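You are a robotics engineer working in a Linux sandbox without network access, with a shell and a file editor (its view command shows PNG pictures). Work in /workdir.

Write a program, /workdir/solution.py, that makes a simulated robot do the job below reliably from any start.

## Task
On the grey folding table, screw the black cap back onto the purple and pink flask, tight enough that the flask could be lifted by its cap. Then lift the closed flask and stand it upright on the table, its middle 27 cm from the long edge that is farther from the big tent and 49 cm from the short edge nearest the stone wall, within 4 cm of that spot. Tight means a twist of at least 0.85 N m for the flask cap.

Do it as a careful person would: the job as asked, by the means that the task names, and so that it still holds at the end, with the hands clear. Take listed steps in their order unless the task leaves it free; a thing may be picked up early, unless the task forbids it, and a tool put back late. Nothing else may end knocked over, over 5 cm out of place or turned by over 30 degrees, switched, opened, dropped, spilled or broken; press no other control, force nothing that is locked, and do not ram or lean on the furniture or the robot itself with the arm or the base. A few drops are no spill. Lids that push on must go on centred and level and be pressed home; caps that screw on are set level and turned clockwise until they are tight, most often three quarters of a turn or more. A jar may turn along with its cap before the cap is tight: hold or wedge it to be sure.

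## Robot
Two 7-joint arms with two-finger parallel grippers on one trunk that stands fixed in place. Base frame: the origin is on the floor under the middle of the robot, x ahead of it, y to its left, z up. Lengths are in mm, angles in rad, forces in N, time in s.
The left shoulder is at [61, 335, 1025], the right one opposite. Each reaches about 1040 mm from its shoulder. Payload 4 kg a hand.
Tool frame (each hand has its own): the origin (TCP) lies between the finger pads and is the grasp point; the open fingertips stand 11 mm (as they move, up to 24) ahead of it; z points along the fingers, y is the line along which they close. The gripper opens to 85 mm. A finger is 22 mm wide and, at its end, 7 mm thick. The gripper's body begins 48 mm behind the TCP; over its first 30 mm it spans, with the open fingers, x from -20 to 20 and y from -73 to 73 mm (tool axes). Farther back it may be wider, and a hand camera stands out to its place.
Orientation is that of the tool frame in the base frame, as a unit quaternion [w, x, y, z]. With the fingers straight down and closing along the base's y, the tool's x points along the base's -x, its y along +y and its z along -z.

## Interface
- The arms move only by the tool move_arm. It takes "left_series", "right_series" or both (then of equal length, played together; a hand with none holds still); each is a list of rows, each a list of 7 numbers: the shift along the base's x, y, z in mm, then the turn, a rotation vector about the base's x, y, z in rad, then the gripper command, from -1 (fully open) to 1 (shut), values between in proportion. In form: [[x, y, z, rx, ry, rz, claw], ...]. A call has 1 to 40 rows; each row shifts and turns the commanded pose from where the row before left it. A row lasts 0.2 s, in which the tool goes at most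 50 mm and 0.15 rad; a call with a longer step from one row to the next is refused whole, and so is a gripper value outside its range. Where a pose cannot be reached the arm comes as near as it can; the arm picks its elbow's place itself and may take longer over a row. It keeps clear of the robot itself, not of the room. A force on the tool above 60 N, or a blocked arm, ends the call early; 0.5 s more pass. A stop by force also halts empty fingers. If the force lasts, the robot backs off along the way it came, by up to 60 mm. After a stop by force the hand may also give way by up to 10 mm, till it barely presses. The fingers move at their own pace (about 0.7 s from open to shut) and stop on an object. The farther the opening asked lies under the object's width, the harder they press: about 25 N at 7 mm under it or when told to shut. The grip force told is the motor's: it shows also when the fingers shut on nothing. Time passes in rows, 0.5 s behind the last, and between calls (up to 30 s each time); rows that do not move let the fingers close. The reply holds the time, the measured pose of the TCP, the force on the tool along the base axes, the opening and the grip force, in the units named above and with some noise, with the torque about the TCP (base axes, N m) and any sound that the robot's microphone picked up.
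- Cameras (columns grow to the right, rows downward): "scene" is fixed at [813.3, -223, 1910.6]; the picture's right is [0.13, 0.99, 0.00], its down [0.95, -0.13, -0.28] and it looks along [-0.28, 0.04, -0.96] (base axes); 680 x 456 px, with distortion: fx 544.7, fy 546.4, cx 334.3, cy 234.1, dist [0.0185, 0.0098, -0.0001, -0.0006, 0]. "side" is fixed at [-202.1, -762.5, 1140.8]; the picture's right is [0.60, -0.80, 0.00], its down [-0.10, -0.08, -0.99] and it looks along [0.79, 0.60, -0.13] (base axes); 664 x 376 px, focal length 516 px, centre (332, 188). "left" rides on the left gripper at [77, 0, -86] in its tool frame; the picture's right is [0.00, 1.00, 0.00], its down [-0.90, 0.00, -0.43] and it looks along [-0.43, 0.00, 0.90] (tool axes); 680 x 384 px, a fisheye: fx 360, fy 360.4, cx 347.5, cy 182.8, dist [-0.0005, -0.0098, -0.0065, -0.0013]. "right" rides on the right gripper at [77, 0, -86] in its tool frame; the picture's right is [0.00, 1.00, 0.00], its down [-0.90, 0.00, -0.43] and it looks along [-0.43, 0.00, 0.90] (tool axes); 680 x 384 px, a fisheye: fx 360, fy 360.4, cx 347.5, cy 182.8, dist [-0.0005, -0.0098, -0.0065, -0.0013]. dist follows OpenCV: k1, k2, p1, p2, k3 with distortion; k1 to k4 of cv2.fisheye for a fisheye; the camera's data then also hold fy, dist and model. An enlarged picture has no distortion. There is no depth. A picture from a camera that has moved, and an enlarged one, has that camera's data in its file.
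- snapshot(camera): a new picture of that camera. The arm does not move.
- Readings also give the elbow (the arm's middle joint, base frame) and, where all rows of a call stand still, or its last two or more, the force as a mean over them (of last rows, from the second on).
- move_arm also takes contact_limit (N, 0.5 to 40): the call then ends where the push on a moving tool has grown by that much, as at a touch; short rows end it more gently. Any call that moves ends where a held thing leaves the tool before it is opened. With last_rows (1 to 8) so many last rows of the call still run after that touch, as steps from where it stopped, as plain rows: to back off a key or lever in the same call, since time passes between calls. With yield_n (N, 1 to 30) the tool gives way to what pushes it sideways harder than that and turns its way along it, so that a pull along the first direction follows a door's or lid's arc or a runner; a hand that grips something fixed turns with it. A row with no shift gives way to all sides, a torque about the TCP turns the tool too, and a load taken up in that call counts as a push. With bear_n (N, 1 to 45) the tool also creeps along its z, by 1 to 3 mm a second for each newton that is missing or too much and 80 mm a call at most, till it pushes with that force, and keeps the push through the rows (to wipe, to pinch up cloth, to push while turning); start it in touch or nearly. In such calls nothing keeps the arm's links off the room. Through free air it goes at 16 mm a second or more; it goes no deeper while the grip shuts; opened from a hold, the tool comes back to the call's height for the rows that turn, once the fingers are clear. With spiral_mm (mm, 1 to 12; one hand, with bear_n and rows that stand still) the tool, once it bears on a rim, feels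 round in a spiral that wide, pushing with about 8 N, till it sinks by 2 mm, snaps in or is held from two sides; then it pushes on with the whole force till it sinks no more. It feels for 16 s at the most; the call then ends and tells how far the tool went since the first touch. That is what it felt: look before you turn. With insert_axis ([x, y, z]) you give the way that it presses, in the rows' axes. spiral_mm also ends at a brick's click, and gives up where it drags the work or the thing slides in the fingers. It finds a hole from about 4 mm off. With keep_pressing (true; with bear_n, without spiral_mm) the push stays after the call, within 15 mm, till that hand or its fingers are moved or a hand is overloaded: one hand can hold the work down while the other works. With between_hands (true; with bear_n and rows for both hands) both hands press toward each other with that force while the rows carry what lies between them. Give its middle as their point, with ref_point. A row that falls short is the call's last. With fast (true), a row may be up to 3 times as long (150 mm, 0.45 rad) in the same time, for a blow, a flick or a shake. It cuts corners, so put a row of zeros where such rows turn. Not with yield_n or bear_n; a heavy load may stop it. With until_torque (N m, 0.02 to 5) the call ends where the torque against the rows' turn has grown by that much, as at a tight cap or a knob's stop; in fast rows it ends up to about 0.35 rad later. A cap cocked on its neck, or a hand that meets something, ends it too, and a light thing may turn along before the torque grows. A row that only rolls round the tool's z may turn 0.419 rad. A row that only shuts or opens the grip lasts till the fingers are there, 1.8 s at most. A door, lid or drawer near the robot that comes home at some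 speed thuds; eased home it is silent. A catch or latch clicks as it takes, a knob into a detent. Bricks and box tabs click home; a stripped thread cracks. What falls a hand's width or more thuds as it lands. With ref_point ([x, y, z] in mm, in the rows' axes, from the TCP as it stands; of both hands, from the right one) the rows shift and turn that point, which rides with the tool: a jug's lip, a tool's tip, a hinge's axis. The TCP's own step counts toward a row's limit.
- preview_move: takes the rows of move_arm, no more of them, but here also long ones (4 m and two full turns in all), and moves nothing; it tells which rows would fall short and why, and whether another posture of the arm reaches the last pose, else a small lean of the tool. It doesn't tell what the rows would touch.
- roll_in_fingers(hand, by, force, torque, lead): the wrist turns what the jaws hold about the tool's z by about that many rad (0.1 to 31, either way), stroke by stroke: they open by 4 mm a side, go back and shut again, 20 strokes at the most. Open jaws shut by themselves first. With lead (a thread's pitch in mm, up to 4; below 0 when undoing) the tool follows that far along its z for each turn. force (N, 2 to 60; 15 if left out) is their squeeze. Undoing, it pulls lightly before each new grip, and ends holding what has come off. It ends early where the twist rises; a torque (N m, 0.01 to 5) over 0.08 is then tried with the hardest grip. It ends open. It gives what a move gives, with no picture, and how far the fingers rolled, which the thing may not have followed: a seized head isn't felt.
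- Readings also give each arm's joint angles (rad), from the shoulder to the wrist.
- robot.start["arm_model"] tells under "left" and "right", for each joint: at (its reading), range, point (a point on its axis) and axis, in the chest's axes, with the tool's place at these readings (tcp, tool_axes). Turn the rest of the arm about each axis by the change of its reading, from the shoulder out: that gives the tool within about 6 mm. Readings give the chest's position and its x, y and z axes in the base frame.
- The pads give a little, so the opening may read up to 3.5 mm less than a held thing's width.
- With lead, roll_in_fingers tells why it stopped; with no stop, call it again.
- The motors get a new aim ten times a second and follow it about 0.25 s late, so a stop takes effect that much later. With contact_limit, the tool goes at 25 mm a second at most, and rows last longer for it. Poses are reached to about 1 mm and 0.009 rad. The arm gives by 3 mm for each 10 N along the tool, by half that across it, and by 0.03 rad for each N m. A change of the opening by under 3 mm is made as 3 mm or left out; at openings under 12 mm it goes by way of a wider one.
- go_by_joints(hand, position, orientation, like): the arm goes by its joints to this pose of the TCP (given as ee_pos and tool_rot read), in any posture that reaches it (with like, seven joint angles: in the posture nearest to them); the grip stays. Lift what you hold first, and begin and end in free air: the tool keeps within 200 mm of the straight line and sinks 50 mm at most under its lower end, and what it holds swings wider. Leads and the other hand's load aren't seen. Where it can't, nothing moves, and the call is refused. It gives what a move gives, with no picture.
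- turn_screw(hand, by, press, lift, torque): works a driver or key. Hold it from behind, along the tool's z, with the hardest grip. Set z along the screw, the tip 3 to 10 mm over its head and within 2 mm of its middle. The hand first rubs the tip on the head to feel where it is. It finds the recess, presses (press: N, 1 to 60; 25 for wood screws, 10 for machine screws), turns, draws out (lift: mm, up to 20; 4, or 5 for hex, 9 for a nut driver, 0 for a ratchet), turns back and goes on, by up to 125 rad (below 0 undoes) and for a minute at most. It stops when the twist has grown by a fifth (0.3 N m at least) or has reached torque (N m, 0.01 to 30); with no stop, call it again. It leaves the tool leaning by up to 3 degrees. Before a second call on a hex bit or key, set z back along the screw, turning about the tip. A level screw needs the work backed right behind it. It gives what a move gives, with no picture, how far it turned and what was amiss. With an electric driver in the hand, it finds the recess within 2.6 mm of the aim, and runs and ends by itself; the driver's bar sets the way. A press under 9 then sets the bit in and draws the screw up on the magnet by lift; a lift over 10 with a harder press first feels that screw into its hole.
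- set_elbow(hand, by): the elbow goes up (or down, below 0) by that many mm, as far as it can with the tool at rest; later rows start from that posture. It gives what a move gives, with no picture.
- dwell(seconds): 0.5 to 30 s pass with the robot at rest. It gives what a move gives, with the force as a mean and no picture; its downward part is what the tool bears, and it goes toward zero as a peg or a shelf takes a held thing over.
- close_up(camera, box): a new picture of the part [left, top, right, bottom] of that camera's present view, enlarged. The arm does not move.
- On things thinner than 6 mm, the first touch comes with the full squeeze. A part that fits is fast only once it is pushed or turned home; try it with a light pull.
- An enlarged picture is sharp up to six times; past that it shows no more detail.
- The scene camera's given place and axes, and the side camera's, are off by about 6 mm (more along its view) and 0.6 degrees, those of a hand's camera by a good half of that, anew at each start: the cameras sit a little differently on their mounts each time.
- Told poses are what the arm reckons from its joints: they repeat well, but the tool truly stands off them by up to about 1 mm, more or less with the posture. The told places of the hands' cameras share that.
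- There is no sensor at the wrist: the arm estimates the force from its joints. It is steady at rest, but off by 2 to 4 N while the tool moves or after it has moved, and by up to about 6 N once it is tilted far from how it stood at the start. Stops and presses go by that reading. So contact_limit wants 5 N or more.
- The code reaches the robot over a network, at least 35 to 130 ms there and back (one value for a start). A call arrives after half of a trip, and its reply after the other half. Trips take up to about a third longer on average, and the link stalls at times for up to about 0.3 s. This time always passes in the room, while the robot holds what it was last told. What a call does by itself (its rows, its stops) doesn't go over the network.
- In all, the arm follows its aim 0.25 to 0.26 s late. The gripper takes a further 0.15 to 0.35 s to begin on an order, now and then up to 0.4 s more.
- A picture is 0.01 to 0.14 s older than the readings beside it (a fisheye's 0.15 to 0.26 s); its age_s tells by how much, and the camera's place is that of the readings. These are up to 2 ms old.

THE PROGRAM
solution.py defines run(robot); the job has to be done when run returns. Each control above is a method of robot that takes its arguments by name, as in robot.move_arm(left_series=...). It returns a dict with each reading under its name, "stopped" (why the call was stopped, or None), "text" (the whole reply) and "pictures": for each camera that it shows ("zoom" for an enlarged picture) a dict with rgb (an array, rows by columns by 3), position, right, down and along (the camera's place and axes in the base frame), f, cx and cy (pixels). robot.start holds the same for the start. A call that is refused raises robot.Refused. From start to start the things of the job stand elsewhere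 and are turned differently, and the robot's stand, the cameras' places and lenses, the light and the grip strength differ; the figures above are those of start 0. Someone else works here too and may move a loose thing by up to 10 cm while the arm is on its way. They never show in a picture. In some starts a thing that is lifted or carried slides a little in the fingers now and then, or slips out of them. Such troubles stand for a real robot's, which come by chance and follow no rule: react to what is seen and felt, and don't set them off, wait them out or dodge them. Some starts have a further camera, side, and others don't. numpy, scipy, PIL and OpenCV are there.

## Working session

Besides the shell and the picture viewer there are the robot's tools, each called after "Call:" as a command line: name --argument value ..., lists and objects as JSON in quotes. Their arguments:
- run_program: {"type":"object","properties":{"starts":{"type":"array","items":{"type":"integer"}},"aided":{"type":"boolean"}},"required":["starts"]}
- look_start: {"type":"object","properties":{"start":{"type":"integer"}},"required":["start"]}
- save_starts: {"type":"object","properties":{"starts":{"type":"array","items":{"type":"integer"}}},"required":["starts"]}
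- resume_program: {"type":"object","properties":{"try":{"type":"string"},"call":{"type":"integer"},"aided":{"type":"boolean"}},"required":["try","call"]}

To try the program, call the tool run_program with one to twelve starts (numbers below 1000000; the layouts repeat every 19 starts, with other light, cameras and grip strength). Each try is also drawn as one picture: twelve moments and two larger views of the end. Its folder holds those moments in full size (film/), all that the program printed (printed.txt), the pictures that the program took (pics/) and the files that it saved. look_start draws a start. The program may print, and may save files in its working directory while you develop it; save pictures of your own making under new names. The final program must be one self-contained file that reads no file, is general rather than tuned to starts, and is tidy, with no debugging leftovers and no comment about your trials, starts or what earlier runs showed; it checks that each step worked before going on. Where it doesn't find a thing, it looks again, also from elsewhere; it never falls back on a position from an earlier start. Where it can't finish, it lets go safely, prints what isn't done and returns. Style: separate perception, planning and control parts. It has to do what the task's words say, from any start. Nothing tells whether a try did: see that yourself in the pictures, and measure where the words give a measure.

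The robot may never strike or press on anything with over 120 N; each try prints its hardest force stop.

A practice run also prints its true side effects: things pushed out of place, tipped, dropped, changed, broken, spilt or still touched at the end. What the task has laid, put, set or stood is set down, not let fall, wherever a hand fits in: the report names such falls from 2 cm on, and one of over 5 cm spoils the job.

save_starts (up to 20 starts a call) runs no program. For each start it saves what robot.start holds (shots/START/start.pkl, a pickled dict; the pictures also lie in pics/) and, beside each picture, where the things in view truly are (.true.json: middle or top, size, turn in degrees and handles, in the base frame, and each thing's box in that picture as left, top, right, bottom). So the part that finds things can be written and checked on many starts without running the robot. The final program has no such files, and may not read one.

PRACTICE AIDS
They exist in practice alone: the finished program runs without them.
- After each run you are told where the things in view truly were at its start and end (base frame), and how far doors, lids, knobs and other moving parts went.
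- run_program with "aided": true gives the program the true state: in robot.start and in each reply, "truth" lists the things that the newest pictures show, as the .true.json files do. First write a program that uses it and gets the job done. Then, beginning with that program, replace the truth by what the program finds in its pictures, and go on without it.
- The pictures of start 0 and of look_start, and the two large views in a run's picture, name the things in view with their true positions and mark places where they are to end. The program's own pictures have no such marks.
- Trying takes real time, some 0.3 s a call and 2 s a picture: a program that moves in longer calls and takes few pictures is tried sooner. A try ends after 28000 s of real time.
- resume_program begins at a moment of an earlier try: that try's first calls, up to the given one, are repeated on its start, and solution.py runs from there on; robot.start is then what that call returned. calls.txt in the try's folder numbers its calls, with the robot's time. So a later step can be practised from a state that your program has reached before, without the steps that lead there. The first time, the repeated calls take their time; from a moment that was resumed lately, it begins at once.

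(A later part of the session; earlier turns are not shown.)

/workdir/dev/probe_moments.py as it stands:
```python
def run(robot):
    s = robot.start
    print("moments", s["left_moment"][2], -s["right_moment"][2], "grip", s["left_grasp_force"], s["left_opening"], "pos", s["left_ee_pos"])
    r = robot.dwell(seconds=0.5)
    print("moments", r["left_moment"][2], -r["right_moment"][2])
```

```bash
cd /workdir; cmp solution.py dev/solution_run023.py && echo restored; sed -n 118,200p runs/023_start1002/calls.txt | awk '{printf "%s:%s:%s ", $1,$2,$4}'; echo; ls runs/023_start1002 runs/023_start1002/pics | head -80; cat dev/tw.py | head -60; cat dev/summ.py | head -60
```

```text
restored
118:213.2:dwell 119:213.3:close_up 120:219.2:move_arm 121:220.2:dwell 122:220.3:close_up 123:223.6:move_arm 124:224.7:dwell 125:224.8:close_up 126:228.0:move_arm 127:229.8:move_arm 128:231.9:move_arm 129:233.0:dwell 130:233.1:close_up 131:237.9:move_arm 132:240.2:move_arm 133:241.9:move_arm 134:243.0:dwell 135:243.1:close_up 136:251.2:move_arm 137:252.8:move_arm 138:253.6:move_arm 139:255.8:move_arm 140:257.6:move_arm 141:258.7:dwell 142:258.8:close_up 143:263.7:move_arm 144:265.3:move_arm 145:266.1:move_arm 146:267.7:move_arm 147:269.3:move_arm 148:270.4:dwell 149:271.5:move_arm 150:272.3:move_arm 151:273.4:dwell 152:274.1:move_arm 153:275.2:dwell 154:276.0:move_arm 155:277.1:dwell 156:277.9:move_arm 157:279.0:dwell 158:280.1:move_arm 159:280.9:move_arm 160:282.0:dwell 161:282.8:move_arm 162:283.9:dwell 163:284.7:move_arm 164:285.8:dwell 165:286.6:move_arm 166:287.7:dwell 167:288.9:move_arm 168:289.6:move_arm 169:290.7:dwell 170:291.5:move_arm 171:292.6:dwell 172:293.4:move_arm 173:294.5:dwell 174:295.3:move_arm 175:296.4:dwell 176:305.9:move_arm 177:307.2:move_arm 178:309.0:move_arm 179:315.4:move_arm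 180:316.2:move_arm 181:319.6:move_arm 182:321.2:move_arm 183:323.0:move_arm 184:324.1:dwell 185:329.7:move_arm 186:330.5:move_arm 187:331.6:dwell 188:332.4:move_arm 189:333.5:dwell 190:334.3:move_arm 191:335.4:dwell 192:336.9:move_arm 193:343.4:move_arm 194:346.7:move_arm 195:348.3:move_arm 196:350.6:move_arm 197:351.7:dwell 198:352.5:move_arm 199:353.6:dwell 200:354.4:move_arm 
runs/023_start1002:
calls.txt
film
film.png
pics
printed.txt
solution.py

runs/023_start1002/pics:
000_left.json
000_left.png
000_right.json
000_right.png
000_scene.json
000_scene.png
000_side.json
000_side.png
006_right.json
006_right.png
007_zoom.json
007_zoom.png
008_left.json
008_left.png
009_zoom.json
009_zoom.png
010_right.json
010_right.png
011_left.json
011_left.png
012_zoom.json
012_zoom.png
013_zoom.json
013_zoom.png
019_right.json
019_right.png
023_zoom.json
023_zoom.png
028_zoom.json
028_zoom.png
041_right.json
041_right.png
042_left.json
042_left.png
043_zoom.json
043_zoom.png
044_zoom.json
044_zoom.png
049_right.json
049_right.png
054_right.json
054_right.png
064_right.json
064_right.png
071_zoom.json
071_zoom.png
075_zoom.json
075_zoom.png
079_zoom.json
079_zoom.png
085_zoom.json
085_zoom.png
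096_right.json
096_right.png
097_left.json
097_left.png
098_zoom.json
098_zoom.png
099_zoom.json
099_zoom.png
105_right.json
105_right.png
109_zoom.json
109_zoom.png
113_zoom.json
113_zoom.png
127_right.json
127_right.png
128_left.json
128_left.png
129_zoom.json
import re,sys,ast
for run in sys.argv[1:]:
    L=open(f'/workdir/runs/{run}/log.txt').read().split('\n')
    out=[]
    for i,l in enumerate(L):
        if '> twist' in l or '> released' in l:
            m=re.search(r'\[\(\[.*\)\]',L[i-1])
            t=ast.literal_eval(m.group(0)) if m else None
            tw=re.search(r'\[(.*?)\]',l).group(1).split()
            out.append(('R' if 'released' in l else '')+f"{float(tw[0]):.2f}/{float(tw[1]):.2f}"+(f" f{t[0][1]:.0f} d{(t[1][1]-t[0][1])%360:.0f}" if t and len(t)>1 else ''))
    print(run,' | '.join(out))
import re,sys,glob,json,ast,numpy as np
for run in sorted(glob.glob(f'/workdir/runs/{sys.argv[1]}_start*')):
    try: L=open(run+'/log.txt').read().split('\n')
    except OSError: print(run); print(open(run+'/printed.txt').read()); continue
    out=[];d=[];n=''
    for i,l in enumerate(L):
        if l.startswith('#'): n=l.split()[0]
        if l.startswith('PRINT') and 'Done' not in l: out.append(n+' '+l[6:110].replace('Setback: ','').replace('the commanded pose','')) 
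        if '> screwed' in l: out.append('screwed '+' '.join(f'{float(x):.2f}' for x in l.split()[2:]))
        if '> twist' in l:
            m=re.search(r'\[\(\[.*\)\]',L[i-1]); t=ast.literal_eval(m.group(0)) if m else []
            if len(t)>1: d.append((t[1][1]-t[0][1]))
        if 'spiral_mm' in l: out.append(n+' spiral')
    print(run.split('/')[-1],' | '.join(out),'| n',len(d),'dd',(d[0]-d[-1]+180)%360-180 if d else '')
```

```bash
cd /workdir; cp dev/probe_moments.py solution.py
```

```text
(no output)
```

Call:
resume_program --try "023_start1002" --call 148 --aided true

```text
start 1002: the program ran to its end; ended at 272 s after 1 calls; force stops 0; side effects: flask is still touched; flask/cap is still touched; picture: runs/036_start1002/film.png
truly, at the start (base frame, mm): drinking flask middle [881.0, -87.0, 828.0], turned 112.0 degrees; grey folding table top [927.0, -49.0, 720.0], turned 180.0 degrees
truly, at the end (base frame, mm): drinking flask middle [650.0, 101.0, 829.0], turned 108.0 degrees; grey folding table top [927.0, -49.0, 720.0], turned 180.0 degrees; flask cap middle [657.0, 91.0, 954.0], turned -53.0 degrees; grey folding table middle [927.0, -49.0, 359.0], turned 180.0 degrees
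moments -0.17 -0.02 grip 24.5 49.6 pos [650.5, 99.0, 946.8]
moments -0.17 -0.04
```

Call:
resume_program --try "023_start1002" --call 184 --aided true

```text
start 1002: the program ran to its end; ended at 325 s after 1 calls; force stops 0; side effects: flask is still touched; flask/cap is still touched; picture: runs/037_start1002/film.png
truly, at the start (base frame, mm): drinking flask middle [881.0, -87.0, 828.0], turned 112.0 degrees; grey folding table top [927.0, -49.0, 720.0], turned 180.0 degrees
truly, at the end (base frame, mm): drinking flask middle [652.0, 99.0, 829.0], turned 100.0 degrees; grey folding table top [927.0, -49.0, 720.0], turned 180.0 degrees; flask cap middle [661.0, 93.0, 950.0], turned -24.0 degrees; grey folding table middle [927.0, -49.0, 359.0], turned 180.0 degrees
moments -0.05 -0.01 grip 24.2 49.6 pos [652.9, 97.2, 943.2]
moments -0.03 -0.02
```

Call:
resume_program --try "023_start1002" --call 189 --aided true

```text
start 1002: the program ran to its end; ended at 335 s after 1 calls; force stops 0; side effects: flask is still touched; flask/cap is still touched; picture: runs/038_start1002/film.png
truly, at the start (base frame, mm): drinking flask middle [881.0, -87.0, 828.0], turned 112.0 degrees; grey folding table top [927.0, -49.0, 720.0], turned 180.0 degrees
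truly, at the end (base frame, mm): drinking flask middle [653.0, 98.0, 829.0], turned 96.0 degrees; grey folding table top [927.0, -49.0, 720.0], turned 180.0 degrees; flask cap middle [644.0, 100.0, 948.0], turned 165.0 degrees; grey folding table middle [927.0, -49.0, 359.0], turned 180.0 degrees
moments 0.96 1.1 grip 24.2 49.6 pos [652.9, 97.8, 941.0]
moments 0.77 0.9
```

Call:
resume_program --try "023_start1002" --call 191 --aided true

```text
start 1002: the program ran to its end; ended at 336 s after 1 calls; force stops 0; side effects: flask is still touched; flask/cap is still touched; picture: runs/039_start1002/film.png
truly, at the start (base frame, mm): drinking flask middle [881.0, -87.0, 828.0], turned 112.0 degrees; grey folding table top [927.0, -49.0, 720.0], turned 180.0 degrees
truly, at the end (base frame, mm): drinking flask middle [653.0, 98.0, 829.0], turned 95.0 degrees; grey folding table top [927.0, -49.0, 720.0], turned 180.0 degrees; flask cap middle [644.0, 101.0, 948.0], turned 163.0 degrees; grey folding table middle [927.0, -49.0, 359.0], turned 180.0 degrees
moments 0.95 1.09 grip 24.2 49.6 pos [652.4, 98.0, 941.0]
moments 0.88 1.0
```

Call:
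resume_program --try "023_start1002" --call 205 --aided true

```text
start 1002: the program ran to its end; ended at 360 s after 1 calls; force stops 0; side effects: flask is still touched; flask/cap is still touched; picture: runs/040_start1002/film.png
truly, at the start (base frame, mm): drinking flask middle [881.0, -87.0, 828.0], turned 112.0 degrees; grey folding table top [927.0, -49.0, 720.0], turned 180.0 degrees
truly, at the end (base frame, mm): drinking flask middle [652.0, 99.0, 829.0], turned 78.0 degrees; grey folding table top [927.0, -49.0, 720.0], turned 180.0 degrees; flask cap middle [644.0, 104.0, 947.0], turned 146.0 degrees; grey folding table middle [927.0, -49.0, 359.0], turned 180.0 degrees
moments 0.19 0.34 grip 24.1 49.6 pos [652.0, 98.3, 943.0]
moments 0.17 0.4
```

```bash
cd /workdir; cp dev/solution_run023.py solution.py; cmp solution.py dev/solution_run023.py && wc -l solution.py
```

```text
1440 solution.py
```

```bash
cd /workdir; n=0; for d in runs/023_start* runs/027_start*; do cmp -s solution.py $d/solution.py && n=$((n+1)); done; echo "tries made with this exact file: $n"
python3 -m py_compile solution.py && echo compiles; grep -nE "open\(['\"]|pickle|truth|DEBUG|imwrite" solution.py; rm -rf __pycache__
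for k in "^Done" "Not done" "left the tool" "cap slid" "flask slid" "grip slips" "doesn't come off" "lying still"; do echo "$k: tries $(grep -lE "$k" runs/023_start*/printed.txt runs/027_start*/printed.txt | wc -l), times $(cat runs/023_start*/printed.txt runs/027_start*/printed.txt | grep -cE "$k")"; done
cat runs/023_start*/printed.txt runs/027_start*/printed.txt | sed -E 's/row [0-9]+/row N/' | sort | uniq -c | sort -rn
grep -l "left the tool" runs/023_start*/printed.txt runs/027_start*/printed.txt
```

```text
tries made with this exact file: 24
compiles
^Done: tries 24, times 24
Not done: tries 0, times 0
left the tool: tries 10, times 12
cap slid: tries 3, times 3
flask slid: tries 4, times 5
grip slips: tries 1, times 1
doesn't come off: tries 1, times 1
lying still: tries 1, times 1
     24 Done: the cap is tight and the flask stands on its spot.
     12 Setback: the left hand was stopped: stopped in row N (left hand): the held thing left the tool; the commanded pose is now the measured one.
      4 Setback: the flask slid in the fingers before it was set down.
      3 Setback: the cap slid in the fingers and may not be level.
      1 Setback: the grip slips before the cap is tight.
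      1 Setback: the flask slid in the fingers as it was lifted.
      1 Setback: the cap isn't seen lying still.
      1 Setback: the cap doesn't come off the neck.
runs/023_start1002/printed.txt
runs/023_start1005/printed.txt
runs/023_start1006/printed.txt
runs/023_start1008/printed.txt
runs/023_start1010/printed.txt
runs/027_start1013/printed.txt
runs/027_start1014/printed.txt
runs/027_start1017/printed.txt
runs/027_start1018/printed.txt
runs/027_start918273/printed.txt
```

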